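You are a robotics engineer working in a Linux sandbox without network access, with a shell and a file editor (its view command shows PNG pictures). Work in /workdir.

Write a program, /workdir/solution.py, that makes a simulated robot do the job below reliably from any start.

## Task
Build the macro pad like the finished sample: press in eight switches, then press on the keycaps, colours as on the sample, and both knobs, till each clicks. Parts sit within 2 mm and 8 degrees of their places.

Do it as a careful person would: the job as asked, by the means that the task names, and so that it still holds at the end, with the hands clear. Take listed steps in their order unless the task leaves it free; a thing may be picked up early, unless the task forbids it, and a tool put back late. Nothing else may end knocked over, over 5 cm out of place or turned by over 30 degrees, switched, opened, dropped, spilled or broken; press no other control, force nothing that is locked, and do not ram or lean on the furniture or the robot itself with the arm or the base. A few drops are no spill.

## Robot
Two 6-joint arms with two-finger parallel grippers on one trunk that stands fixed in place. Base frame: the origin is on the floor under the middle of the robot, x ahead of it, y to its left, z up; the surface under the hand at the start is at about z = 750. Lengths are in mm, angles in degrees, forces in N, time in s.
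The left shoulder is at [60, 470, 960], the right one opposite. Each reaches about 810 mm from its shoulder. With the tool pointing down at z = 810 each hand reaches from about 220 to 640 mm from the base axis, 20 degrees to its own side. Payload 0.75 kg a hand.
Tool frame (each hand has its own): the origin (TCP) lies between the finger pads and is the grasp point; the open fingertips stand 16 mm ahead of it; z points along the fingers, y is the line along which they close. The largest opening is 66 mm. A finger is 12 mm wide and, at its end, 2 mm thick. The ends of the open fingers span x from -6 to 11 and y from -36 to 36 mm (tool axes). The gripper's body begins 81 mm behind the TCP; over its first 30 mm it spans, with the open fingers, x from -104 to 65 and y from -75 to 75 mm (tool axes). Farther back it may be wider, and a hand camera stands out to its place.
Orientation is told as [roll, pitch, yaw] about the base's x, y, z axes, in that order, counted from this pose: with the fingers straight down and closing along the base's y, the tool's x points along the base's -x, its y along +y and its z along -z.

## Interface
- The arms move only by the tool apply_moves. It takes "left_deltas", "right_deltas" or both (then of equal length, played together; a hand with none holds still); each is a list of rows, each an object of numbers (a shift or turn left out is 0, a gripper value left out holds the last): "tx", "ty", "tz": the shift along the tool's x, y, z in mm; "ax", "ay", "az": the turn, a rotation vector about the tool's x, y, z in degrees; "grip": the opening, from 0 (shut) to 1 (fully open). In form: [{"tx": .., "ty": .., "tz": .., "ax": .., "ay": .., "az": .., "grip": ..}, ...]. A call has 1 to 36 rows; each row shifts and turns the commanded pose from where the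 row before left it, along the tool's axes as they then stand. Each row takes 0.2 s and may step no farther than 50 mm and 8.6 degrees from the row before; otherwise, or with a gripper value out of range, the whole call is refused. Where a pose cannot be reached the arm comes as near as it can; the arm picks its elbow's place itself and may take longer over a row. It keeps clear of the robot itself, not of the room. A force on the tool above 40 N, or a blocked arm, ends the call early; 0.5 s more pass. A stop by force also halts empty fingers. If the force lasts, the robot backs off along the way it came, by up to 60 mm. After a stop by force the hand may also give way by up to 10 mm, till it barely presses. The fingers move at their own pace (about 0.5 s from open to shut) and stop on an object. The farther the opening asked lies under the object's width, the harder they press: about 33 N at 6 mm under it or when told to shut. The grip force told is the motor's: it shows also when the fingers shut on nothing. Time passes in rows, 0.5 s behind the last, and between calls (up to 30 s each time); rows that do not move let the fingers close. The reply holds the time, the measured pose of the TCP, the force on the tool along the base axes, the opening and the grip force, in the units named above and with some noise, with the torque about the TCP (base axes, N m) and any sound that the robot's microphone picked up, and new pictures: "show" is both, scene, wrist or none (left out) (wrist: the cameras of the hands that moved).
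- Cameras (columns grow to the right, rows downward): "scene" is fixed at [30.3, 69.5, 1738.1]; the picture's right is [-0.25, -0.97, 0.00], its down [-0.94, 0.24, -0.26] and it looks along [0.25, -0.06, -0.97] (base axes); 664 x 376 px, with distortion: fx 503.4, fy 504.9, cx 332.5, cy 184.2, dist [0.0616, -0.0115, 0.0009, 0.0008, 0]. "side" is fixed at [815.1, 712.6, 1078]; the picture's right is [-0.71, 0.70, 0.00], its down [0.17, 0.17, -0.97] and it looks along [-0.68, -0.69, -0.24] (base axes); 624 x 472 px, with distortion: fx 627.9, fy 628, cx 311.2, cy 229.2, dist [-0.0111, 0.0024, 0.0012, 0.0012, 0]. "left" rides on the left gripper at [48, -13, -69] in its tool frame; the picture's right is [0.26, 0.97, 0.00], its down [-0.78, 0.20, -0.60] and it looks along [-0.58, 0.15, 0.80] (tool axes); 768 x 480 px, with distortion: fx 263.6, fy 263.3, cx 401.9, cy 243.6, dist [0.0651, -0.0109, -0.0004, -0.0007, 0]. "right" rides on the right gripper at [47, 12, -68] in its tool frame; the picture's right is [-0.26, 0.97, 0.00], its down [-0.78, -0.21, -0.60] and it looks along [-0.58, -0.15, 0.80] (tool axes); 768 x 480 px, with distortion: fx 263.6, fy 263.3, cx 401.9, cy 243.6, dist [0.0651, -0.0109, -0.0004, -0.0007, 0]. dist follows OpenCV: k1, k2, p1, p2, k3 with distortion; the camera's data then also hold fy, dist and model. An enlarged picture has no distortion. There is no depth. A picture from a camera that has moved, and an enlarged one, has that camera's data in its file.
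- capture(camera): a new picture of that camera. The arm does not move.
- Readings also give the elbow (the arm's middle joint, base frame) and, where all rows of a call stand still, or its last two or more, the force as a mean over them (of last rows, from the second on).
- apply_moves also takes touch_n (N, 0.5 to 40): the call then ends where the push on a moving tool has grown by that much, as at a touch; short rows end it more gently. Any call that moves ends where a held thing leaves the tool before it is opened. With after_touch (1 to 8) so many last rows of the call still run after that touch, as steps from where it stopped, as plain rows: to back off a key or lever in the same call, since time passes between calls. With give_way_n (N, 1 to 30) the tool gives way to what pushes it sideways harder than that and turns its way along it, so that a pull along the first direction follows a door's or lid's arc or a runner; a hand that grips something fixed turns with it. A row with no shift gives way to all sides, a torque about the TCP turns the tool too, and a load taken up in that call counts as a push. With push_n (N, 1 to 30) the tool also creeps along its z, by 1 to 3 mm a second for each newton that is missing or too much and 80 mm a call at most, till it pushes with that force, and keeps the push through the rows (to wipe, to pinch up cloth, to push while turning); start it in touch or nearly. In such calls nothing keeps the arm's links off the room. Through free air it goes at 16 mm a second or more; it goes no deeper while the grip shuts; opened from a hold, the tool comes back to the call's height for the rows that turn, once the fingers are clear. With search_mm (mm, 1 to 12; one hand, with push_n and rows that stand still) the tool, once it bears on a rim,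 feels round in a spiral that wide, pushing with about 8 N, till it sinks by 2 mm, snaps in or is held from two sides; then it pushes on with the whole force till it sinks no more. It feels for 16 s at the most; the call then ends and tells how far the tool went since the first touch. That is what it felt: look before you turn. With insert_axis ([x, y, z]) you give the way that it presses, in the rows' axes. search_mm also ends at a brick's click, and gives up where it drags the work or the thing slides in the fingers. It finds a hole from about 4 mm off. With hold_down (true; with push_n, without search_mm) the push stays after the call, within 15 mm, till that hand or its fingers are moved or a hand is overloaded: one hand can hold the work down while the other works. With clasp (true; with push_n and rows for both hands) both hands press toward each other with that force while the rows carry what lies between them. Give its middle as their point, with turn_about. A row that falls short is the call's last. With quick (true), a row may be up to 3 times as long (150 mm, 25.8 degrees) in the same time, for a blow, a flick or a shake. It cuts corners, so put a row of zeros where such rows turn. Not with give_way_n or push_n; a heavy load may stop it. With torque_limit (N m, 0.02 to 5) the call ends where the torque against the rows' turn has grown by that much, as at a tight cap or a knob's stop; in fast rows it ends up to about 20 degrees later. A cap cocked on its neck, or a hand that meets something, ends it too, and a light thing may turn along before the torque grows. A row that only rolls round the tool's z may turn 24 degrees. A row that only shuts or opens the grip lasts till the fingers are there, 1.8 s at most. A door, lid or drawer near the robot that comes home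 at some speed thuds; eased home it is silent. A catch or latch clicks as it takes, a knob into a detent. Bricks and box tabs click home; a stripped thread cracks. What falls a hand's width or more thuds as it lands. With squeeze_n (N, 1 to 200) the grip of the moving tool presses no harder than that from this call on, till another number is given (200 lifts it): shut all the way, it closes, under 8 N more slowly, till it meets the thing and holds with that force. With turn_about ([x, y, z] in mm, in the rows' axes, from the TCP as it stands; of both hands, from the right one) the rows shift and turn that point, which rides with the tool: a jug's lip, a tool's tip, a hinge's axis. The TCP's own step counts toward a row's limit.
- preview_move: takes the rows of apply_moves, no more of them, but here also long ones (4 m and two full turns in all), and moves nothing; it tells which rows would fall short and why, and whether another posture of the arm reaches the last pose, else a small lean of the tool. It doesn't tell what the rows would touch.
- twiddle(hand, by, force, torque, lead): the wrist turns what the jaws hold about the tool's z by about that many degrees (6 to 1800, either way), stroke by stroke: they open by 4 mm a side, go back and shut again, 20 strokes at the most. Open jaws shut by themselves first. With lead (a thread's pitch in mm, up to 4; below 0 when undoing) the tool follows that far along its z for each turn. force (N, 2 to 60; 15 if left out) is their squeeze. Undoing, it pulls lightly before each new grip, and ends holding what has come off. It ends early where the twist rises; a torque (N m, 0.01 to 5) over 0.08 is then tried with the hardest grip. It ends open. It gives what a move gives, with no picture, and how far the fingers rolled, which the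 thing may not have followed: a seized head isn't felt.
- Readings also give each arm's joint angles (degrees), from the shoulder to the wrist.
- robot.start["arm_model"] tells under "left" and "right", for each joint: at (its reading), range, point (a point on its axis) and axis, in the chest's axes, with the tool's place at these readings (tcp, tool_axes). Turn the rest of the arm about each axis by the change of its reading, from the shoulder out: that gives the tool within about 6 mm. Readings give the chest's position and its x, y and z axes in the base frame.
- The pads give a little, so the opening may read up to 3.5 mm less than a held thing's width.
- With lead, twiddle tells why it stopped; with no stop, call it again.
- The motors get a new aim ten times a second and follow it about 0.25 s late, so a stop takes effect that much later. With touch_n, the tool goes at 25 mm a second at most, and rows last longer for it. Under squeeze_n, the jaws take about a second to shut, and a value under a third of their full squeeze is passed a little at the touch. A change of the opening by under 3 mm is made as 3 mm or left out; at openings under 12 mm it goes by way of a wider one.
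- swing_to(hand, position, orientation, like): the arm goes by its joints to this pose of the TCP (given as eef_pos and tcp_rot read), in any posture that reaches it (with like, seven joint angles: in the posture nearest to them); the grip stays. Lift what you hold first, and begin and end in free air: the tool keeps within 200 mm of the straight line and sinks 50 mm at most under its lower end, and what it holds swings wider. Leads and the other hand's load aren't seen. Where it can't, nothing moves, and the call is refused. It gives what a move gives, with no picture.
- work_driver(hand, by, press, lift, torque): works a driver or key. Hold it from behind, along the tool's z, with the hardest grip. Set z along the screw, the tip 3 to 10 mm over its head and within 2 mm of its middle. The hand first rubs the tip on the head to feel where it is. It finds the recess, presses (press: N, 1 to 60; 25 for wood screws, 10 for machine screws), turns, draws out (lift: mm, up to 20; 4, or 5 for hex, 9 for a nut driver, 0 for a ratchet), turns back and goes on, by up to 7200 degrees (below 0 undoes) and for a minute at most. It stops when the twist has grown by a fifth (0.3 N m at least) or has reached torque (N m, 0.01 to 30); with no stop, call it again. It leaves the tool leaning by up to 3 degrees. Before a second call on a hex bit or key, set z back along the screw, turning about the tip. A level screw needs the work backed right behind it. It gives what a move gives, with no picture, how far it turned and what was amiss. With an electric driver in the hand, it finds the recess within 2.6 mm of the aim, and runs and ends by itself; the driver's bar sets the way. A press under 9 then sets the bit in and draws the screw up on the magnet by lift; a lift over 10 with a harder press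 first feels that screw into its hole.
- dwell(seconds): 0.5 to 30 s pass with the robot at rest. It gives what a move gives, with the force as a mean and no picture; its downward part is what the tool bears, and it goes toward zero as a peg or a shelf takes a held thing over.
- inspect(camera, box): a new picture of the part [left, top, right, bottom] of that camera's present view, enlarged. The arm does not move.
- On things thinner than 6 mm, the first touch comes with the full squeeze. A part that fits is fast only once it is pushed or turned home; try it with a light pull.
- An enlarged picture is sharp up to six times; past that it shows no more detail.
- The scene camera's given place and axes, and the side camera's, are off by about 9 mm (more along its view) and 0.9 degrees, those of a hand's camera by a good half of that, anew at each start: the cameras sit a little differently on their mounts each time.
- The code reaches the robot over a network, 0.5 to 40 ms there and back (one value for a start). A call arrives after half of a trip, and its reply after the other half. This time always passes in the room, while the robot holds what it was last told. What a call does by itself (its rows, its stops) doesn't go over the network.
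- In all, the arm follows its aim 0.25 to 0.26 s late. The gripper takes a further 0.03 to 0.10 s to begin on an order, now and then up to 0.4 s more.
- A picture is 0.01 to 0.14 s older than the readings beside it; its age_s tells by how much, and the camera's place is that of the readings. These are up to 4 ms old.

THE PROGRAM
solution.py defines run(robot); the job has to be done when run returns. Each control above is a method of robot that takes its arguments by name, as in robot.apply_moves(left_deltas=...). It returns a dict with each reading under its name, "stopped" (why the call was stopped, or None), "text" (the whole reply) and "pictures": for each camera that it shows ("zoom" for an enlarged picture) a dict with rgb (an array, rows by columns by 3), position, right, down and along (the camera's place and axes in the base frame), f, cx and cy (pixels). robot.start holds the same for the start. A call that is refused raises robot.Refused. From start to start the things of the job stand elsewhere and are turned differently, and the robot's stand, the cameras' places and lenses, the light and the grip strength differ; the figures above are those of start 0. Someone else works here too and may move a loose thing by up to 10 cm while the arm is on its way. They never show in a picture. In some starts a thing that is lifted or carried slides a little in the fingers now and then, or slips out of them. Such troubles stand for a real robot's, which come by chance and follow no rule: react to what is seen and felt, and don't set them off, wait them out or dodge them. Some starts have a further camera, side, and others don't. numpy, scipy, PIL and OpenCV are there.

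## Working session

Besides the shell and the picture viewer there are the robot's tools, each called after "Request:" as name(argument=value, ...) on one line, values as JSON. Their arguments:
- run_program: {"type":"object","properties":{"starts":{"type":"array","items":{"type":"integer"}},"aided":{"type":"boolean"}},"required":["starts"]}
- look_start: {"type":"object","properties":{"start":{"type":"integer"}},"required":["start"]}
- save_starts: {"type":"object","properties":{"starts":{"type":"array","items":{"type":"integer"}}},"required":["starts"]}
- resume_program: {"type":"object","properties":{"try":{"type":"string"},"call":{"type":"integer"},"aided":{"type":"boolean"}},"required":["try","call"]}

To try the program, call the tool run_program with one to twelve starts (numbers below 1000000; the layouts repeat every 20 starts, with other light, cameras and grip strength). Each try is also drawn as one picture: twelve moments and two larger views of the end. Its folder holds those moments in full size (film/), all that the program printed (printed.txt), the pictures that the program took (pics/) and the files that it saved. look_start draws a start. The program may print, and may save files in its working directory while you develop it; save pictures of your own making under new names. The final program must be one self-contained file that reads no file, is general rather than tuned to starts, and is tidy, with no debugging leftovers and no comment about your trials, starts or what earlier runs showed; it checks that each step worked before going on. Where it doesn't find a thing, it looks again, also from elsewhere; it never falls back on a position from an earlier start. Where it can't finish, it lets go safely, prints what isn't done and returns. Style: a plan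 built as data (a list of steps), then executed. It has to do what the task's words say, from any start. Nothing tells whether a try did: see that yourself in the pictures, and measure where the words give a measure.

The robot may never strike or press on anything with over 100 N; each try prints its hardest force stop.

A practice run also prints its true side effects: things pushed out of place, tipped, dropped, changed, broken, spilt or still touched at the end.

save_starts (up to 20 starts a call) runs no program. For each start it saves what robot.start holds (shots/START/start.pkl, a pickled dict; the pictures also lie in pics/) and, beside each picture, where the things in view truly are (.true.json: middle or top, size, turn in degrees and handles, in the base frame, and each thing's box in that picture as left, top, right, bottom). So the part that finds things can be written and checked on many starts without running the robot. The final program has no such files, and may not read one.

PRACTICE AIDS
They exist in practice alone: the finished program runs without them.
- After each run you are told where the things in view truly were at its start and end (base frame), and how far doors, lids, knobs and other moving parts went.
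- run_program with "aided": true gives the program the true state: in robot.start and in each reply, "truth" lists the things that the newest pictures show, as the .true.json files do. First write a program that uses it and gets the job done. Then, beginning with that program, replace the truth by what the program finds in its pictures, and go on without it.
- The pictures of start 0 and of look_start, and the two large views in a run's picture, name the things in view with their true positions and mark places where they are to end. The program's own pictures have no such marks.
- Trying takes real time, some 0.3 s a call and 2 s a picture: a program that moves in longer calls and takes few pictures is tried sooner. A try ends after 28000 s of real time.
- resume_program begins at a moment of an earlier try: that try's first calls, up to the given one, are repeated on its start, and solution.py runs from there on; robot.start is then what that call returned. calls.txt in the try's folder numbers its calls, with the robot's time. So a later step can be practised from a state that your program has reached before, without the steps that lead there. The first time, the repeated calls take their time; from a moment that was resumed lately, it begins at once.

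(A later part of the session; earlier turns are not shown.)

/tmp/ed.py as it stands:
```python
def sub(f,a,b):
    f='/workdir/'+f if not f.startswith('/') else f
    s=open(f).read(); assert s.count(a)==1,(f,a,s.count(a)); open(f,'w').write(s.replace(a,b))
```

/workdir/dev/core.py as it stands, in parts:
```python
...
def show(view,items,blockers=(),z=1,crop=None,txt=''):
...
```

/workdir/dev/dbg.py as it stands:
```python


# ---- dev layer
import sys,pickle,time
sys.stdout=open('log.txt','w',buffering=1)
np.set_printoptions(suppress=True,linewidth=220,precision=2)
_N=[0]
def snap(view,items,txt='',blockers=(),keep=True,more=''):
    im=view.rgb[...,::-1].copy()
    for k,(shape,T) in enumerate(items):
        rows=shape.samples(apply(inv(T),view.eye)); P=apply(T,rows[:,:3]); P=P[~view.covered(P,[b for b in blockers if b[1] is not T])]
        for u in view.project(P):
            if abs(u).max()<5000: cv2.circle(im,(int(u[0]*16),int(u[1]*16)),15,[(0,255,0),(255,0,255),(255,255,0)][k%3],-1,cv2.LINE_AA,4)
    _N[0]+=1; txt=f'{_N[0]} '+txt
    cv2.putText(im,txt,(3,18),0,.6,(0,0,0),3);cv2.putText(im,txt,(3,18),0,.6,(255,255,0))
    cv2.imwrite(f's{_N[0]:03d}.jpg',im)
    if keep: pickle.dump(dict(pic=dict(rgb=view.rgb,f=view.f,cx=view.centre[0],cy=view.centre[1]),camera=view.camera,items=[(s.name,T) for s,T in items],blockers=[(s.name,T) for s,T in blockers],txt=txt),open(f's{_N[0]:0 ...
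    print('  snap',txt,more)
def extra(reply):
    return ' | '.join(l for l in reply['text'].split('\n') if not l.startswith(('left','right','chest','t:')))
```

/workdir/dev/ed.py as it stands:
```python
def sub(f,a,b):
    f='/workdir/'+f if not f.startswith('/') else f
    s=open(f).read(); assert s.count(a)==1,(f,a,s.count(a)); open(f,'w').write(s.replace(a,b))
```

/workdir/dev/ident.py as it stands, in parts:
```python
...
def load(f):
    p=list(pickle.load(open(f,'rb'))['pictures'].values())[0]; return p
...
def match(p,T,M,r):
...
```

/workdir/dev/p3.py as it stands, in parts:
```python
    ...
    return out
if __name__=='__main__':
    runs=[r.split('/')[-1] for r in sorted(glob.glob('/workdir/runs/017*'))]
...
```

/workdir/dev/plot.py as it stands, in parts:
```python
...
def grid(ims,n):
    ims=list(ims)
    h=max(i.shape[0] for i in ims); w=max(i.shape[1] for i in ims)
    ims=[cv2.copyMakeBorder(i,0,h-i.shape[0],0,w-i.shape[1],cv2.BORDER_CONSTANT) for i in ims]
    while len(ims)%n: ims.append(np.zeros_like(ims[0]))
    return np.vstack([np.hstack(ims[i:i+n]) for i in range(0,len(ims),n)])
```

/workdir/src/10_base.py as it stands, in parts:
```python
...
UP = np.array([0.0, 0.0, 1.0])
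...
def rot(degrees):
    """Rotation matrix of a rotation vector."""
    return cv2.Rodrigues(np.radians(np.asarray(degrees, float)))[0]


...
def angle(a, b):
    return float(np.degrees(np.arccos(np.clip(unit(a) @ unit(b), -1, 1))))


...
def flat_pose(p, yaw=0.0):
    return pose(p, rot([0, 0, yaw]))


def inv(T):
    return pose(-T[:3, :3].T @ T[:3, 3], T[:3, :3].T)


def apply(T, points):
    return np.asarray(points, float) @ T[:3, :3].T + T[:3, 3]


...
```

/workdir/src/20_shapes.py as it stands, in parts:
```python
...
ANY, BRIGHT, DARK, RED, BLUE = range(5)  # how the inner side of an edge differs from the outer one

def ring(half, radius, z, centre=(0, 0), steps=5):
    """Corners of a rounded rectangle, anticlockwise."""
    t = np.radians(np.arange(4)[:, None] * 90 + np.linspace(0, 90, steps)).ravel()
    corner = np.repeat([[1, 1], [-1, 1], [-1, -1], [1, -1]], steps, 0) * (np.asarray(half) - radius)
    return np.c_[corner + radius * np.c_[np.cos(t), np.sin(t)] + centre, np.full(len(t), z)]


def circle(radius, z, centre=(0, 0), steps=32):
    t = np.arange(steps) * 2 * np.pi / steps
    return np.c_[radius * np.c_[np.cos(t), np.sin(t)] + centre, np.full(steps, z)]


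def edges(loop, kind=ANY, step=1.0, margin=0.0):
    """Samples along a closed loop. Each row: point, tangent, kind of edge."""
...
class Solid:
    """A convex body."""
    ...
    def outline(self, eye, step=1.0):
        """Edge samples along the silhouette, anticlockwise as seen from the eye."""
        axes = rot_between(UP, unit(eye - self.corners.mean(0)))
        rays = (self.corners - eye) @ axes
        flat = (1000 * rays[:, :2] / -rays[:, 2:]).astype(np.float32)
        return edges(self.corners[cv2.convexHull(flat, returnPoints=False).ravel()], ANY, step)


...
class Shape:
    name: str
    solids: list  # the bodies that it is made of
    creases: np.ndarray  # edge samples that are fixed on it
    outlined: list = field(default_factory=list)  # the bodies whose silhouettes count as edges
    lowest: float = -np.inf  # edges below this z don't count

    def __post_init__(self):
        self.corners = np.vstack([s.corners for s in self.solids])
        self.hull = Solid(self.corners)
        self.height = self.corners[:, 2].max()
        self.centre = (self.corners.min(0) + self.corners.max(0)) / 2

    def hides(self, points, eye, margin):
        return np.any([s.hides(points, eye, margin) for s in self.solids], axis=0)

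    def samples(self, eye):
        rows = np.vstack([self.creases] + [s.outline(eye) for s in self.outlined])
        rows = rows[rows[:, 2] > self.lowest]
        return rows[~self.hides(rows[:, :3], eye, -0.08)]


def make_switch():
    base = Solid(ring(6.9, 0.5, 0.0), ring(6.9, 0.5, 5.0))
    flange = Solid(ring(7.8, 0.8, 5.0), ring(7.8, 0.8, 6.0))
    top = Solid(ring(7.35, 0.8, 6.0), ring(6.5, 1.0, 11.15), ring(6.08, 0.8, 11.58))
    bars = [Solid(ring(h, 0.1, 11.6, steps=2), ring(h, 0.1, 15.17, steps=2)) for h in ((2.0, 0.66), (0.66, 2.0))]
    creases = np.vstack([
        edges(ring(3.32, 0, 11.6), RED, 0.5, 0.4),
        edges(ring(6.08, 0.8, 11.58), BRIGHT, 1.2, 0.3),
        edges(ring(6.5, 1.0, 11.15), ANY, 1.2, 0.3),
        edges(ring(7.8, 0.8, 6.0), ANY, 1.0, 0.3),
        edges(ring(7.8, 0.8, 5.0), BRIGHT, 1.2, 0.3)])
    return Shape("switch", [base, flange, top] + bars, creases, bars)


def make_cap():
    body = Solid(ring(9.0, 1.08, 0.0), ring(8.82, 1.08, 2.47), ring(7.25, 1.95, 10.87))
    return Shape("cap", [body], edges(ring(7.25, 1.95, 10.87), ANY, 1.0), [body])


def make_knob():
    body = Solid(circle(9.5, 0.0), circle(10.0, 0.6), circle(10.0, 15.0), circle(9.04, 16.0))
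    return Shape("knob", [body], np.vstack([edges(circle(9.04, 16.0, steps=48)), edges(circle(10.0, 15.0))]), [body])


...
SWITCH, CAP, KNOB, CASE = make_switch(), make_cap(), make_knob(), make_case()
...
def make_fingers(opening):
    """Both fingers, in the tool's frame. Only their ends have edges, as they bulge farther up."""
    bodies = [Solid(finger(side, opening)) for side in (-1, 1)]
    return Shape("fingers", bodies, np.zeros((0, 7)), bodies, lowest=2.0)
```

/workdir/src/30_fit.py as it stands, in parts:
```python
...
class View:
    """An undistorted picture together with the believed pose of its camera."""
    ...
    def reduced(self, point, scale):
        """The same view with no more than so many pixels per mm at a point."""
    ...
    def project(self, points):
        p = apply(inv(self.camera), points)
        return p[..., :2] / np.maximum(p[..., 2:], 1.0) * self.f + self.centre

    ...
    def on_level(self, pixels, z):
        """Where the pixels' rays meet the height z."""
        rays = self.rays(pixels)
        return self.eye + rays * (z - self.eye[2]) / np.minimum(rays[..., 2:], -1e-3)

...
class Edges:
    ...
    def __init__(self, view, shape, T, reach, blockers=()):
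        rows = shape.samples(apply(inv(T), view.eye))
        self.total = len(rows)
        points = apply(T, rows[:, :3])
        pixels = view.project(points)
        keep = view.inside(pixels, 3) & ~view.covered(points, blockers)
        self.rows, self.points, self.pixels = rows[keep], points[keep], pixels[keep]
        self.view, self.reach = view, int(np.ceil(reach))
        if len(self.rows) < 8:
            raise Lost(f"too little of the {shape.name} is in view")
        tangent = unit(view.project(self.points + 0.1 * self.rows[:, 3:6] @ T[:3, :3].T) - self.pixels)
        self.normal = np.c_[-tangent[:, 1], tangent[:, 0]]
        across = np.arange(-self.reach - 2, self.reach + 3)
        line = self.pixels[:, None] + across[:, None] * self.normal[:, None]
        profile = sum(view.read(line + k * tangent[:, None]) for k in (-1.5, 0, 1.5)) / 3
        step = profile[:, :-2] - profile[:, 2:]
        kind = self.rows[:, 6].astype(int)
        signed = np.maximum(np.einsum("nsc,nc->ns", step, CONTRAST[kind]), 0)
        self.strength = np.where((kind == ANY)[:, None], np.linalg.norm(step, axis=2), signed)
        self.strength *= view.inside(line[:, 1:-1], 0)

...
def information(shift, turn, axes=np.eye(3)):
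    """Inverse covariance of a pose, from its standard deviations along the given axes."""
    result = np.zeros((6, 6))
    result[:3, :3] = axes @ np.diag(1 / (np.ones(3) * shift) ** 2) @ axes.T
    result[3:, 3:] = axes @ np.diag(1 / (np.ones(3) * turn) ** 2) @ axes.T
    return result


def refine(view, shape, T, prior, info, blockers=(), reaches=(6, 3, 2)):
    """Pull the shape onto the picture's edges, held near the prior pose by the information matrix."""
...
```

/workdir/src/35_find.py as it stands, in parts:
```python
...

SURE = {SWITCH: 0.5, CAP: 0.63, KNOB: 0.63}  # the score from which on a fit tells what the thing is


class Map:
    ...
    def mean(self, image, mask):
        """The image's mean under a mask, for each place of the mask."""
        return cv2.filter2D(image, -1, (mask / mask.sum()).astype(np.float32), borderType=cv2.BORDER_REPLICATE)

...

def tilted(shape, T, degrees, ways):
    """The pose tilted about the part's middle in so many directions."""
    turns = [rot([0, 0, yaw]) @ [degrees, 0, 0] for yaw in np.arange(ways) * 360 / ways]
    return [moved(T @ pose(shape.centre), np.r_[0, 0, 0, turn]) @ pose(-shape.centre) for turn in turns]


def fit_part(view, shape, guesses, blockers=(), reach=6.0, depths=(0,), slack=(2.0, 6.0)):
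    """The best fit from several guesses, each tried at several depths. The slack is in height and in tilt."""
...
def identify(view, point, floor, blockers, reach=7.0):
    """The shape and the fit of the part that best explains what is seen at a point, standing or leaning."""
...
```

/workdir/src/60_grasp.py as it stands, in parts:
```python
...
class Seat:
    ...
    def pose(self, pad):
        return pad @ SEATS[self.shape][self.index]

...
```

View /workdir/dev/o.png

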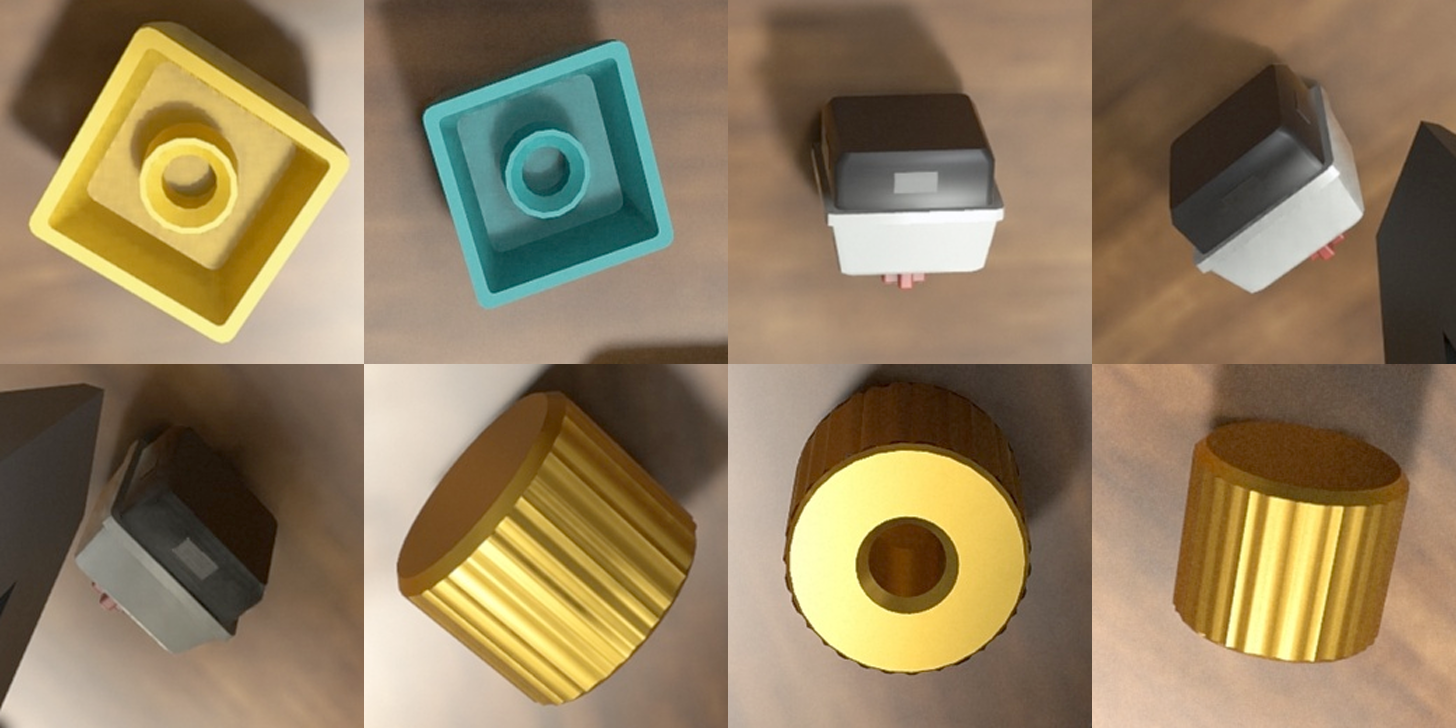

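```bash
cd /workdir/dev; cat > /tmp/e2.py <<'EOF'
from ed import sub
sub('src/20_shapes.py','''    lowest: float = -np.inf  # edges below this z don't count
''','''    lowest: float = -np.inf  # edges below this z don't count
    fallen: np.ndarray = None  # the creases that count instead if it doesn't stand upright
''')
sub('src/20_shapes.py','''    def samples(self, eye):
        rows = np.vstack([self.creases] + [s.outline(eye) for s in self.outlined])
''','''    def samples(self, T, eye):
        """The edge samples, in its own frame, that an eye sees if it is at the pose T."""
        eye = apply(inv(T), eye)
        creases, outlined = (self.creases, self.outlined) if self.fallen is None or stands(T) \\
            else (self.fallen, self.solids)
        rows = np.vstack([creases] + [s.outline(eye) for s in outlined])
''')
sub('src/20_shapes.py','''def ring(half''','''def stands(T):
    """Whether a part is upright, or at most leans."""
    return angle(T[:3, 2], UP) < 42


def ring(half''')
sub('src/20_shapes.py','''    base = Solid(ring(6.9, 0.5, 0.0), ring(6.9, 0.5, 5.0))''','''    base = Solid(ring(6.3, 0.8, 0.0), ring(6.85, 0.8, 0.9), ring(6.95, 0.5, 5.0))''')
sub('src/20_shapes.py','''    return Shape("switch", [base, flange, top] + bars, creases, bars)''','''    fallen = np.vstack([edges(ring(6.3, 0.8, 0.0), ANY, 1.5, 0.3), edges(ring(7.8, 0.8, 5.0), BRIGHT, 0.4, 0.3)])
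    return Shape("switch", [base, flange, top] + bars, creases, bars, fallen=fallen)''')
sub('src/20_shapes.py','''    return Shape("cap", [body], edges(ring(7.25, 1.95, 10.87), ANY, 1.0), [body])''','''    top = edges(ring(7.25, 1.95, 10.87))
    return Shape("cap", [body], top, [body], fallen=np.vstack([top, edges(ring(7.95, 0.5, 0.0), ANY, 0.7)]))''')
sub('src/20_shapes.py','''    return Shape("knob", [body], np.vstack([edges(circle(9.04, 16.0, steps=48)), edges(circle(10.0, 15.0))]), [body])''','''    top = np.vstack([edges(circle(9.04, 16.0, steps=48)), edges(circle(10.0, 15.0))])
    bore = np.vstack([edges(circle(9.6, -0.01, steps=48)), edges(circle(4.0, 0.0))])
    return Shape("knob", [body], top, [body], fallen=np.vstack([top, bore]))''')
sub('src/30_fit.py','shape.samples(apply(inv(T), view.eye))','shape.samples(T, view.eye)')
sub('dev/dbg.py','shape.samples(apply(inv(T),view.eye))','shape.samples(T,view.eye)')
sub('dev/core.py','shape.samples(apply(inv(T),view.eye))','shape.samples(T,view.eye)')
sub('src/35_find.py','''def tilted(shape''','''def tumbled(shape, view, point, floor):
    """Poses of a part that is seen at a point and lies on its side or upside down."""
    poses = []
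    for tilt in RESTING_TILTS[shape]:
        for yaw in range(0, 360 if tilt < 180 else 1 if shape is KNOB else 90, 30):
            R = rot([0, 0, yaw]) @ rot([tilt, 0, 0])
            height = ((shape.centre - shape.corners) @ R[2]).max()
            poses.append(pose(view.on_level(view.project(point), floor + height) - R @ shape.centre, R))
    return poses


def tilted(shape''')
sub('src/35_find.py','''tells what the thing is
''','''tells what the thing is
RESTING_TILTS = {SWITCH: (80, 104, 139, 180), CAP: (101, 180), KNOB: (90, 180)}
''')
EOF
python3 /tmp/e2.py; cat > t_fall.py <<'EOF'
from core import *
import re
SH={'switch':SWITCH,'cap':CAP,'knob':KNOB}
ims=[]
for f in sorted(glob.glob('/workdir/runs/024_start*/s*.pkl')):
    d=pickle.load(open(f,'rb')); m=re.match(r'\d+ (\w+) (far|near) \[(.*)\]',d['txt'])
    if not m: continue
    sh=SH[m[1]]; p=np.array([float(x) for x in m[3].split()]); v=View(d['pic'],d['camera'])
    if p[0]<200 or 'start0/s04' in f: continue
    floor=750
    if abs(p[0]-382)<2: p=np.array([385,51,773.]); floor=768
    bl=[(make_fingers(32),T) for n,T in d['blockers']]
    t=time.time(); out=[]
    try: us,uf=identify(v,p,floor,bl)
    except Lost: continue
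    t1=time.time()
    for s in SH.values():
        try: fit=fit_part(v,s,tumbled(s,v,p,floor),bl,7,slack=(2,12))
        except Lost: continue
        out.append(f'{s.name} {fit.score:.2f}')
        if s is sh: best=fit
    print(f[-20:-4],m[1],m[2],'| up',us.name,'%.2f'%uf.score,'|',out,'tilt %.0f low %.1f'%(angle(best.pose[:3,2],UP),apply(best.pose,sh.corners)[:,2].min()),'t %.1f %.1f'%(t1-t,time.time()-t1))
    ims.append(show(v,[(sh,best.pose)],bl,z=.8,crop=100,txt=f'{best.score:.2f}'))
cv2.imwrite('o.png',grid(ims,8))
EOF
python3 t_fall.py
```

```text
/024_start0/s022 knob far | up switch 0.38 | ['switch 0.57', 'cap 0.57', 'knob 0.52'] tilt 89 low 748.3 t 1.2 1.8
/024_start0/s023 knob near | up switch 0.41 | ['switch 0.57', 'cap 0.51', 'knob 0.44'] tilt 90 low 749.0 t 1.1 1.8
/024_start0/s024 knob near | up cap 0.52 | ['switch 0.44', 'cap 0.43', 'knob 0.78'] tilt 90 low 749.1 t 1.3 1.9
/024_start0/s036 cap far | up cap 0.62 | ['switch 0.57', 'cap 0.64', 'knob 0.51'] tilt 178 low 747.9 t 1.1 1.7
/024_start0/s037 cap near | up cap 0.45 | ['switch 0.40', 'cap 0.48', 'knob 0.23'] tilt 172 low 748.7 t 0.6 1.9
/024_start0/s038 cap near | up cap 0.47 | ['switch 0.47', 'cap 0.49', 'knob 0.26'] tilt 168 low 742.8 t 1.2 2.0
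/024_start2/s023 knob far | up cap 0.56 | ['switch 0.54', 'cap 0.62', 'knob 0.77'] tilt 86 low 750.3 t 1.1 1.8
/024_start2/s024 knob near | up cap 0.52 | ['switch 0.47', 'cap 0.50', 'knob 0.72'] tilt 86 low 749.9 t 1.3 1.8
/024_start2/s025 knob near | up cap 0.45 | ['switch 0.45', 'cap 0.49', 'knob 0.80'] tilt 86 low 749.9 t 0.8 1.9
/024_start2/s030 knob far | up switch 0.36 | ['switch 0.40', 'cap 0.39', 'knob 0.77'] tilt 90 low 749.8 t 1.2 2.0
/024_start2/s035 cap far | up cap 0.40 | ['switch 0.47', 'cap 0.45', 'knob 0.25'] tilt 172 low 766.9 t 0.7 1.7
/024_start2/s036 cap near | up cap 0.53 | ['switch 0.38', 'cap 0.65', 'knob 0.36'] tilt 179 low 767.5 t 0.6 1.8
/024_start2/s037 cap near | up cap 0.70 | ['switch 0.50', 'cap 0.73', 'knob 0.50'] tilt 175 low 766.8 t 0.6 1.4
/024_start2/s042 cap far | up cap 0.52 | ['switch 0.55', 'cap 0.71', 'knob 0.38'] tilt 179 low 750.3 t 1.0 1.7
/024_start2/s043 cap near | up cap 0.51 | ['switch 0.56', 'cap 0.56', 'knob 0.21'] tilt 172 low 751.3 t 1.0 1.7
/024_start2/s044 cap near | up cap 0.46 | ['switch 0.53', 'cap 0.62', 'knob 0.29'] tilt 177 low 748.0 t 0.6 1.7
/024_start2/s049 cap far | up cap 0.61 | ['switch 0.67', 'cap 0.71', 'knob 0.27'] tilt 177 low 749.2 t 0.9 1.6
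/024_start2/s050 cap near | up cap 0.46 | ['switch 0.48', 'cap 0.47', 'knob 0.28'] tilt 106 low 744.5 t 0.5 1.6
/024_start2/s051 cap near | up cap 0.57 | ['switch 0.49', 'cap 0.66', 'knob 0.25'] tilt 179 low 748.9 t 0.5 1.5
/024_start2/s056 switch far | up cap 0.37 | ['switch 0.68', 'cap 0.44', 'knob 0.24'] tilt 103 low 750.6 t 0.5 1.4
/024_start2/s057 switch near | up cap 0.38 | ['switch 0.68', 'cap 0.50', 'knob 0.45'] tilt 103 low 749.9 t 0.5 1.4
/024_start2/s058 switch near | up switch 0.18 | ['switch 0.66', 'cap 0.61', 'knob 0.24'] tilt 103 low 749.4 t 0.2 1.5
/024_start7/s021 knob far | up knob 0.78 | ['switch 0.21', 'cap 0.36', 'knob 0.41'] tilt 178 low 750.6 t 0.3 1.7
/024_start7/s022 knob near | up knob 0.76 | ['switch 0.26', 'cap 0.33', 'knob 0.45'] tilt 178 low 748.8 t 0.3 1.9
/024_start7/s023 knob near | up knob 0.81 | ['switch 0.34', 'cap 0.31', 'knob 0.47'] tilt 177 low 748.4 t 0.3 1.8
/024_start7/s028 knob far | up knob 0.62 | ['switch 0.26', 'cap 0.33', 'knob 0.67'] tilt 179 low 748.2 t 0.7 1.7
/024_start7/s029 knob near | up knob 0.61 | ['switch 0.30', 'cap 0.29', 'knob 0.63'] tilt 179 low 750.0 t 0.7 1.8
/024_start7/s030 knob near | up knob 0.54 | ['switch 0.31', 'cap 0.33', 'knob 0.62'] tilt 179 low 748.4 t 0.9 2.0
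/024_start7/s036 cap far | up cap 0.60 | ['switch 0.57', 'cap 0.66', 'knob 0.41'] tilt 177 low 746.7 t 1.1 1.8
/024_start7/s037 cap near | up cap 0.53 | ['switch 0.52', 'cap 0.54', 'knob 0.48'] tilt 179 low 748.7 t 0.7 1.9
/024_start7/s038 cap near | up cap 0.49 | ['switch 0.56', 'cap 0.38', 'knob 0.31'] tilt 166 low 745.9 t 0.7 1.6
```

View /workdir/dev/o.png

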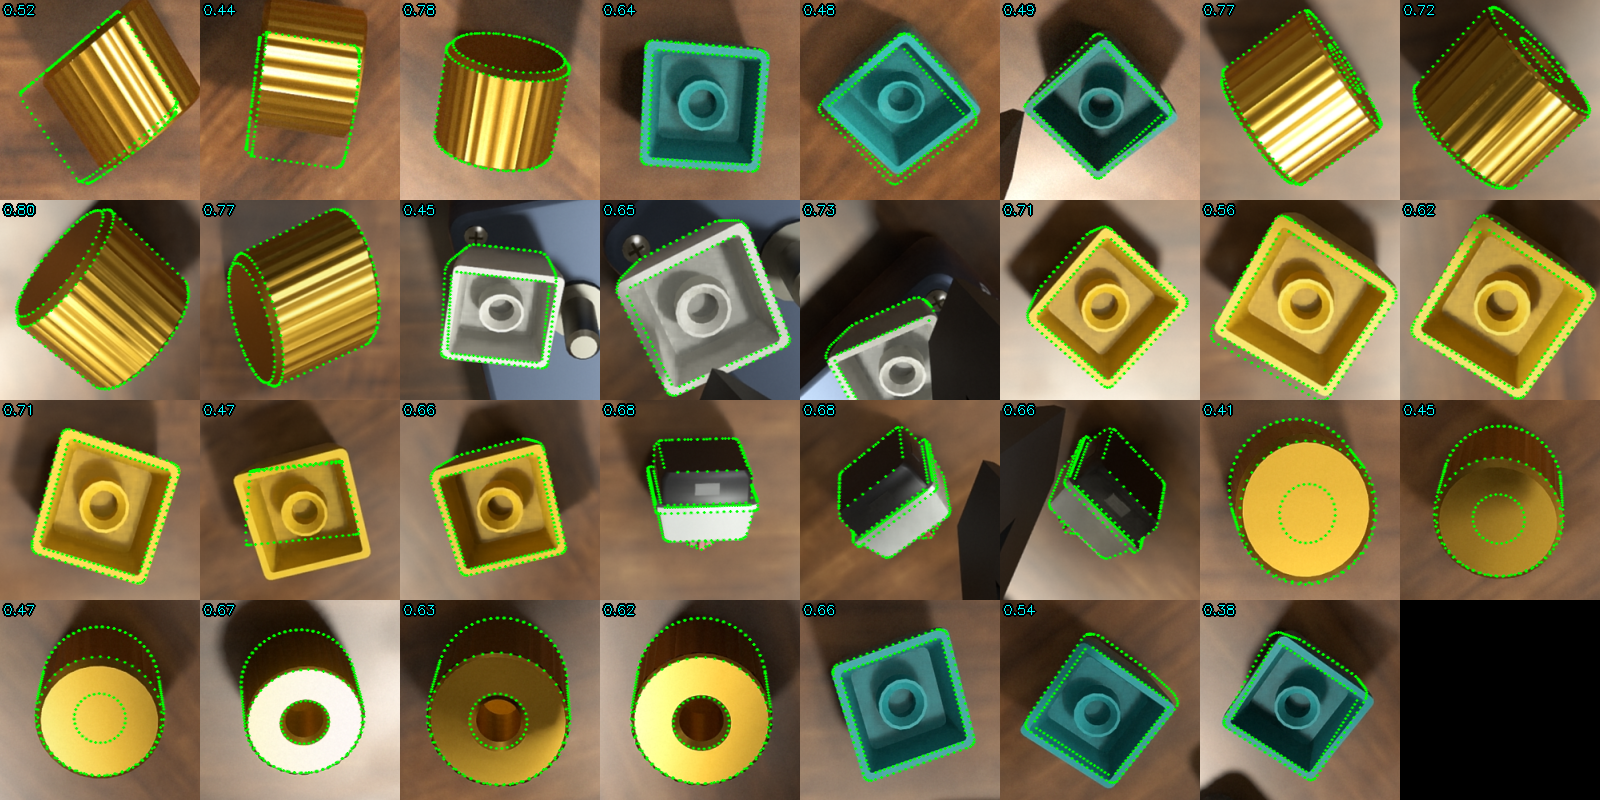

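```bash
cd /workdir/dev; cat > t_fall2.py <<'EOF'
from core import *
import re,os
SH={'switch':SWITCH,'cap':CAP,'knob':KNOB}
data=[]
for f in sorted(glob.glob('/workdir/runs/024_start*/s*.pkl')):
    d=pickle.load(open(f,'rb')); m=re.match(r'\d+ (\w+) (far|near) \[(.*)\]',d['txt'])
    if not m: continue
    sh=SH[m[1]]; p=np.array([float(x) for x in m[3].split()]); v=View(d['pic'],d['camera'])
    if p[0]<200 or 'start0/s04' in f: continue
    floor=750
    if abs(p[0]-382)<2: p=np.array([385,51,773.]); floor=768
    data.append((f[-20:-4],sh,v,p,floor,[(make_fingers(32),T) for n,T in d['blockers']]))
if __name__=='__main__':
    caps=[x for x in data if x[1] is CAP]
    top=CAP.creases
    def setcap(a,r,z,k=ANY): CAP.fallen=np.vstack([top,edges(ring(a,0.4,0.0),k,1.0)]+([edges(circle(r,z),ANY,1.0)] if r else []))
    setcap(7.75,0,0,DARK)
    poses=[fit_part(v,CAP,[T for T in tumbled(CAP,v,p,fl) if T[2,2]<-.9],bl,7,slack=(2,4)).pose for n,s,v,p,fl,bl in caps]
    def sc(): return np.array([refine(v,CAP,T,T,information([3,3,3],[2,2,3]),bl).score for (n,s,v,p,fl,bl),T in zip(caps,poses)])
    for a in (7.6,7.7,7.8,7.9): setcap(a,0,0); print(a,sc().mean().round(3))
    setcap(7.75,0,0,DARK); print('dark',sc())
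    poses=[refine(v,CAP,T,T,information([3,3,3],[2,2,3]),bl).pose for (n,s,v,p,fl,bl),T in zip(caps,poses)]
    # tube: search in fixed poses
    res=[]
    for r in np.arange(3.0,4.1,.1):
        for z in np.arange(1,7,.5):
            S=Shape('x',[Solid(circle(1,50),circle(1,51))],edges(circle(r,z),ANY,.5))
            res.append((np.mean([refine(v,S,T,T,information(.01,.01),bl,(2,)).score for (n,s,v,p,fl,bl),T in zip(caps,poses)]),r,z))
    print(np.array(sorted(res)[-8:]))
EOF
python3 t_fall2.py
```

```text
7.6 0.345
7.7 0.36
7.8 0.371
7.9 0.374
dark [0.43 0.43 0.39 0.22 0.2  0.66 0.2  0.42 0.47 0.19 0.21 0.19 0.19 0.25 0.2 ]
[[0.27 3.8  5.5 ]
 [0.27 3.5  4.5 ]
 [0.27 3.3  6.  ]
 [0.27 3.3  5.5 ]
 [0.27 3.4  4.5 ]
 [0.28 3.1  5.5 ]
 [0.28 3.2  5.  ]
 [0.3  3.2  5.5 ]]
```

```bash
cd /workdir/dev; sed -i 's/edges(ring(a,0.4,0.0),k,1.0)/edges(ring(a,0.4,0.0)[::-1],k,1.0)/' t_fall2.py; cat >> t_fall2.py <<'EOF'
    cv2.imwrite('o.png',grid([show(v,[(CAP,T)],bl,z=1.3,crop=150) for (n,s,v,p,fl,bl),T in zip(caps,poses)],5))
    print(np.array([[angle(T[:3,2],UP),T[2,3]-10.87] for T in poses]).T)
EOF
python3 t_fall2.py
```

```text
7.6 0.601
7.7 0.722
7.8 0.807
7.9 0.747
dark [0.72 0.76 0.77 0.83 0.76 0.82 0.79 0.8  0.74 0.85 0.8  0.81 0.74 0.72 0.78]
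[[0.47 3.3  1.5 ]
 [0.48 3.7  2.  ]
 [0.49 3.5  2.5 ]
 [0.5  3.6  2.  ]
 [0.52 3.8  1.5 ]
 [0.56 3.6  1.5 ]
 [0.76 3.2  1.5 ]
 [0.87 3.7  1.5 ]]
[[179.74 179.57 179.73 179.59 179.66 179.81 179.63 179.61 179.58 177.02 179.75 179.51 179.82 179.91 179.86]
 [751.85 749.62 750.14 769.34 768.06 769.18 752.39 751.45 751.42 750.89 750.58 750.3  751.87 751.42 750.89]]
```

View /workdir/dev/o.png

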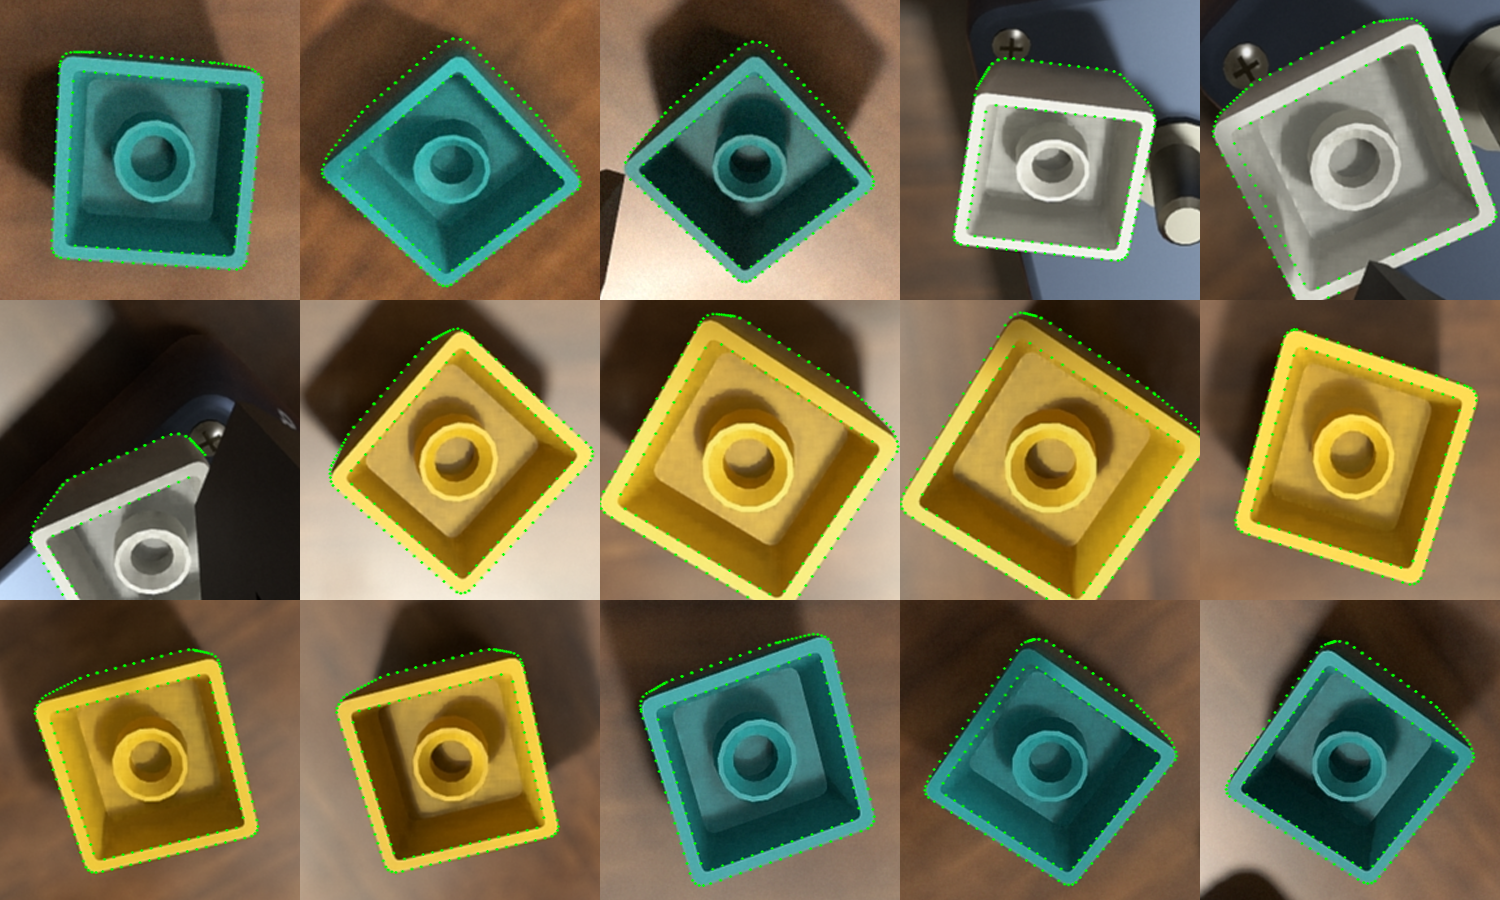

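```bash
cd /workdir/dev; python3 - <<'EOF'
from ed import sub
sub('src/20_shapes.py','''    return Shape("cap", [body], top, [body], fallen=np.vstack([top, edges(ring(7.95, 0.5, 0.0), ANY, 0.7)]))''','''    rim = np.vstack([edges(ring(7.8, 0.4, 0.0)[::-1], DARK), edges(ring(9.0, 1.08, 0.0), ANY, 2.0)])
    return Shape("cap", [body], top, [body], fallen=np.vstack([top, rim]))''')
EOF
cat > t_fall3.py <<'EOF'
from t_fall2 import *
kn=[x for x in data if x[1] is KNOB and x[0][5:11]=='start7' and int(x[0][-3:])>25]
d=pickle.load(open('/workdir/runs/023_start24/s722.pkl','rb')); kn.append(('x',KNOB,View(d['pic'],d['camera']),np.array([294,111,758.]),750,[]))
d=pickle.load(open('/workdir/runs/023_start24/s359.pkl','rb')); kn.append(('x',KNOB,View(d['pic'],d['camera']),np.array([294,111,758.]),750,[]))
poses=[fit_part(v,KNOB,[T for T in tumbled(KNOB,v,p,fl) if T[2,2]<-.9],bl,7,slack=(2,4)).pose for n,s,v,p,fl,bl in kn]
def sc(): return np.array([refine(v,KNOB,T,T,information([3,3,3],[2,2,3]),bl).score for (n,s,v,p,fl,bl),T in zip(kn,poses)])
for a in (9.3,9.4,9.5,9.6,9.7):
  print(a,end=' ')
  for b in (3.8,3.9,4.0,4.1,4.2):
    KNOB.fallen=np.vstack([KNOB.creases,edges(circle(a,-.01,steps=48)),edges(circle(b,0))]); print(b,sc().mean().round(3),end=' | ')
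  print()
EOF
python3 t_fall3.py
```

```text
9.3 3.8 0.608 | 3.9 0.631 | 4.0 0.683 | 4.1 0.75 | 4.2 0.717 | 
9.4 3.8 0.644 | 3.9 0.651 | 4.0 0.697 | 4.1 0.777 | 4.2 0.784 | 
9.5 3.8 0.648 | 3.9 0.643 | 4.0 0.658 | 4.1 0.718 | 4.2 0.754 | 
9.6 3.8 0.628 | 3.9 0.622 | 4.0 0.625 | 4.1 0.669 | 4.2 0.728 | 
9.7 3.8 0.586 | 3.9 0.602 | 4.0 0.612 | 4.1 0.632 | 4.2 0.67 | 
```

```bash
cd /workdir/dev; python3 - <<'EOF'
from ed import sub
sub('src/20_shapes.py','edges(circle(9.6, -0.01, steps=48)), edges(circle(4.0, 0.0))','edges(circle(9.4, -0.01, steps=48)), edges(circle(4.15, 0.0), ANY, 0.4)')
EOF
sed -i 's/bl,7,slack=(2,12))/bl,9,slack=(2,8))/' t_fall.py; python3 t_fall.py | cut -c1-130
```

```text
/024_start0/s022 knob far | up switch 0.38 | ['switch 0.57', 'cap 0.41', 'knob 0.55'] tilt 88 low 737.3 t 1.3 2.1
/024_start0/s023 knob near | up switch 0.41 | ['switch 0.53', 'cap 0.56', 'knob 0.38'] tilt 89 low 751.2 t 1.2 2.1
/024_start0/s024 knob near | up cap 0.52 | ['switch 0.46', 'cap 0.38', 'knob 0.78'] tilt 90 low 749.3 t 1.4 2.1
/024_start0/s036 cap far | up cap 0.62 | ['switch 0.59', 'cap 0.78', 'knob 0.49'] tilt 180 low 751.4 t 1.2 2.1
/024_start0/s037 cap near | up cap 0.45 | ['switch 0.40', 'cap 0.80', 'knob 0.21'] tilt 179 low 749.3 t 0.7 2.1
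/024_start0/s038 cap near | up cap 0.47 | ['switch 0.45', 'cap 0.81', 'knob 0.31'] tilt 180 low 749.9 t 1.2 2.2
/024_start2/s023 knob far | up cap 0.56 | ['switch 0.50', 'cap 0.57', 'knob 0.77'] tilt 86 low 750.3 t 1.2 2.1
/024_start2/s024 knob near | up cap 0.52 | ['switch 0.47', 'cap 0.52', 'knob 0.74'] tilt 86 low 749.9 t 1.4 2.2
/024_start2/s025 knob near | up cap 0.45 | ['switch 0.40', 'cap 0.51', 'knob 0.81'] tilt 86 low 750.0 t 0.9 2.0
/024_start2/s030 knob far | up switch 0.36 | ['switch 0.34', 'cap 0.40', 'knob 0.79'] tilt 90 low 749.9 t 1.1 2.0
/024_start2/s035 cap far | up cap 0.40 | ['switch 0.51', 'cap 0.86', 'knob 0.25'] tilt 180 low 769.1 t 0.7 2.1
/024_start2/s036 cap near | up cap 0.53 | ['switch 0.53', 'cap 0.40', 'knob 0.36'] tilt 102 low 768.0 t 0.6 1.9
/024_start2/s037 cap near | up cap 0.70 | ['switch 0.50', 'cap 0.85', 'knob 0.57'] tilt 180 low 768.9 t 0.6 1.6
/024_start2/s042 cap far | up cap 0.52 | ['switch 0.55', 'cap 0.84', 'knob 0.30'] tilt 180 low 751.9 t 1.1 1.9
/024_start2/s043 cap near | up cap 0.51 | ['switch 0.56', 'cap 0.85', 'knob 0.21'] tilt 179 low 751.1 t 1.1 2.0
/024_start2/s044 cap near | up cap 0.46 | ['switch 0.51', 'cap 0.80', 'knob 0.24'] tilt 179 low 751.0 t 0.7 2.1
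/024_start2/s049 cap far | up cap 0.61 | ['switch 0.67', 'cap 0.88', 'knob 0.27'] tilt 179 low 750.9 t 1.2 2.1
/024_start2/s050 cap near | up cap 0.46 | ['switch 0.48', 'cap 0.84', 'knob 0.30'] tilt 180 low 750.3 t 0.7 2.2
/024_start2/s051 cap near | up cap 0.57 | ['switch 0.48', 'cap 0.84', 'knob 0.29'] tilt 179 low 750.0 t 0.6 1.8
/024_start2/s056 switch far | up cap 0.37 | ['switch 0.68', 'cap 0.36', 'knob 0.21'] tilt 103 low 750.6 t 0.6 2.0
/024_start2/s057 switch near | up cap 0.38 | ['switch 0.68', 'cap 0.46', 'knob 0.52'] tilt 103 low 749.9 t 0.6 1.9
/024_start2/s058 switch near | up switch 0.18 | ['switch 0.66', 'cap 0.52', 'knob 0.56'] tilt 103 low 749.4 t 0.3 1.9
/024_start7/s021 knob far | up knob 0.78 | ['switch 0.18', 'cap 0.34', 'knob 0.36'] tilt 178 low 749.0 t 0.3 2.0
/024_start7/s022 knob near | up knob 0.76 | ['switch 0.26', 'cap 0.32', 'knob 0.37'] tilt 177 low 749.2 t 0.3 2.1
/024_start7/s023 knob near | up knob 0.81 | ['switch 0.24', 'cap 0.32', 'knob 0.38'] tilt 178 low 748.2 t 0.4 2.1
/024_start7/s028 knob far | up knob 0.62 | ['switch 0.31', 'cap 0.33', 'knob 0.82'] tilt 180 low 750.4 t 0.8 2.0
/024_start7/s029 knob near | up knob 0.61 | ['switch 0.36', 'cap 0.42', 'knob 0.78'] tilt 180 low 750.4 t 0.9 2.1
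/024_start7/s030 knob near | up knob 0.54 | ['switch 0.31', 'cap 0.39', 'knob 0.83'] tilt 180 low 750.2 t 0.9 2.1
/024_start7/s036 cap far | up cap 0.60 | ['switch 0.58', 'cap 0.81', 'knob 0.36'] tilt 180 low 751.3 t 1.1 2.1
/024_start7/s037 cap near | up cap 0.53 | ['switch 0.44', 'cap 0.78', 'knob 0.53'] tilt 180 low 751.1 t 0.7 1.9
/024_start7/s038 cap near | up cap 0.49 | ['switch 0.36', 'cap 0.82', 'knob 0.31'] tilt 180 low 750.6 t 0.8 2.0
```

```bash
cd /workdir/dev; cat > t_fall4.py <<'EOF'
from t_fall2 import *
kn=[x for x in data if x[1] is KNOB and (x[0][5:11]!='start7')]
def tum(shape, view, point, floor,step):
    poses = []
    for yaw in range(0, 360, step):
            R = rot([0, 0, yaw]) @ rot([90, 0, 0])
            poses.append(pose(view.on_level(view.project(point), floor + 10) - R @ shape.centre, R))
    return poses
rng=np.random.default_rng(0)
for step in (30,15):
  for sc in (None,2.5):
    out=[]
    for n,s,v,p,fl,bl in kn:
      for k in range(3):
        pp=p+np.r_[rng.normal(size=2)*1.5,0]
        f=fit_part(v.reduced(p,sc) if sc else v,KNOB,tum(KNOB,v,pp,fl,step),bl,8,slack=(2,8))
        if sc: f=fit_part(v,KNOB,[f.pose],bl,2)
        out.append(f.score)
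    print(step,sc,np.array(out), (np.array(out)>.7).sum())
cv2.imwrite('o.png',grid([show(v,[(KNOB,flat_pose(p-KNOB.centre))],bl,z=.6) for n,s,v,p,fl,bl in kn[:3]],3))
EOF
python3 t_fall4.py
```

```text
30 None [0.57 0.55 0.57 0.45 0.45 0.54 0.78 0.78 0.78 0.77 0.77 0.77 0.74 0.55 0.74 0.81 0.81 0.81 0.79 0.78 0.79] 14
30 2.5 [0.56 0.51 0.51 0.67 0.29 0.29 0.78 0.78 0.78 0.51 0.57 0.58 0.55 0.55 0.55 0.81 0.81 0.81 0.77 0.79 0.79] 9
15 None [0.55 0.57 0.76 0.72 0.3  0.72 0.78 0.78 0.78 0.57 0.77 0.77 0.74 0.74 0.74 0.81 0.81 0.81 0.79 0.79 0.78] 17
15 2.5 [0.6  0.51 0.76 0.72 0.72 0.68 0.78 0.78 0.78 0.57 0.46 0.58 0.55 0.55 0.55 0.81 0.81 0.81 0.77 0.77 0.77] 12
```

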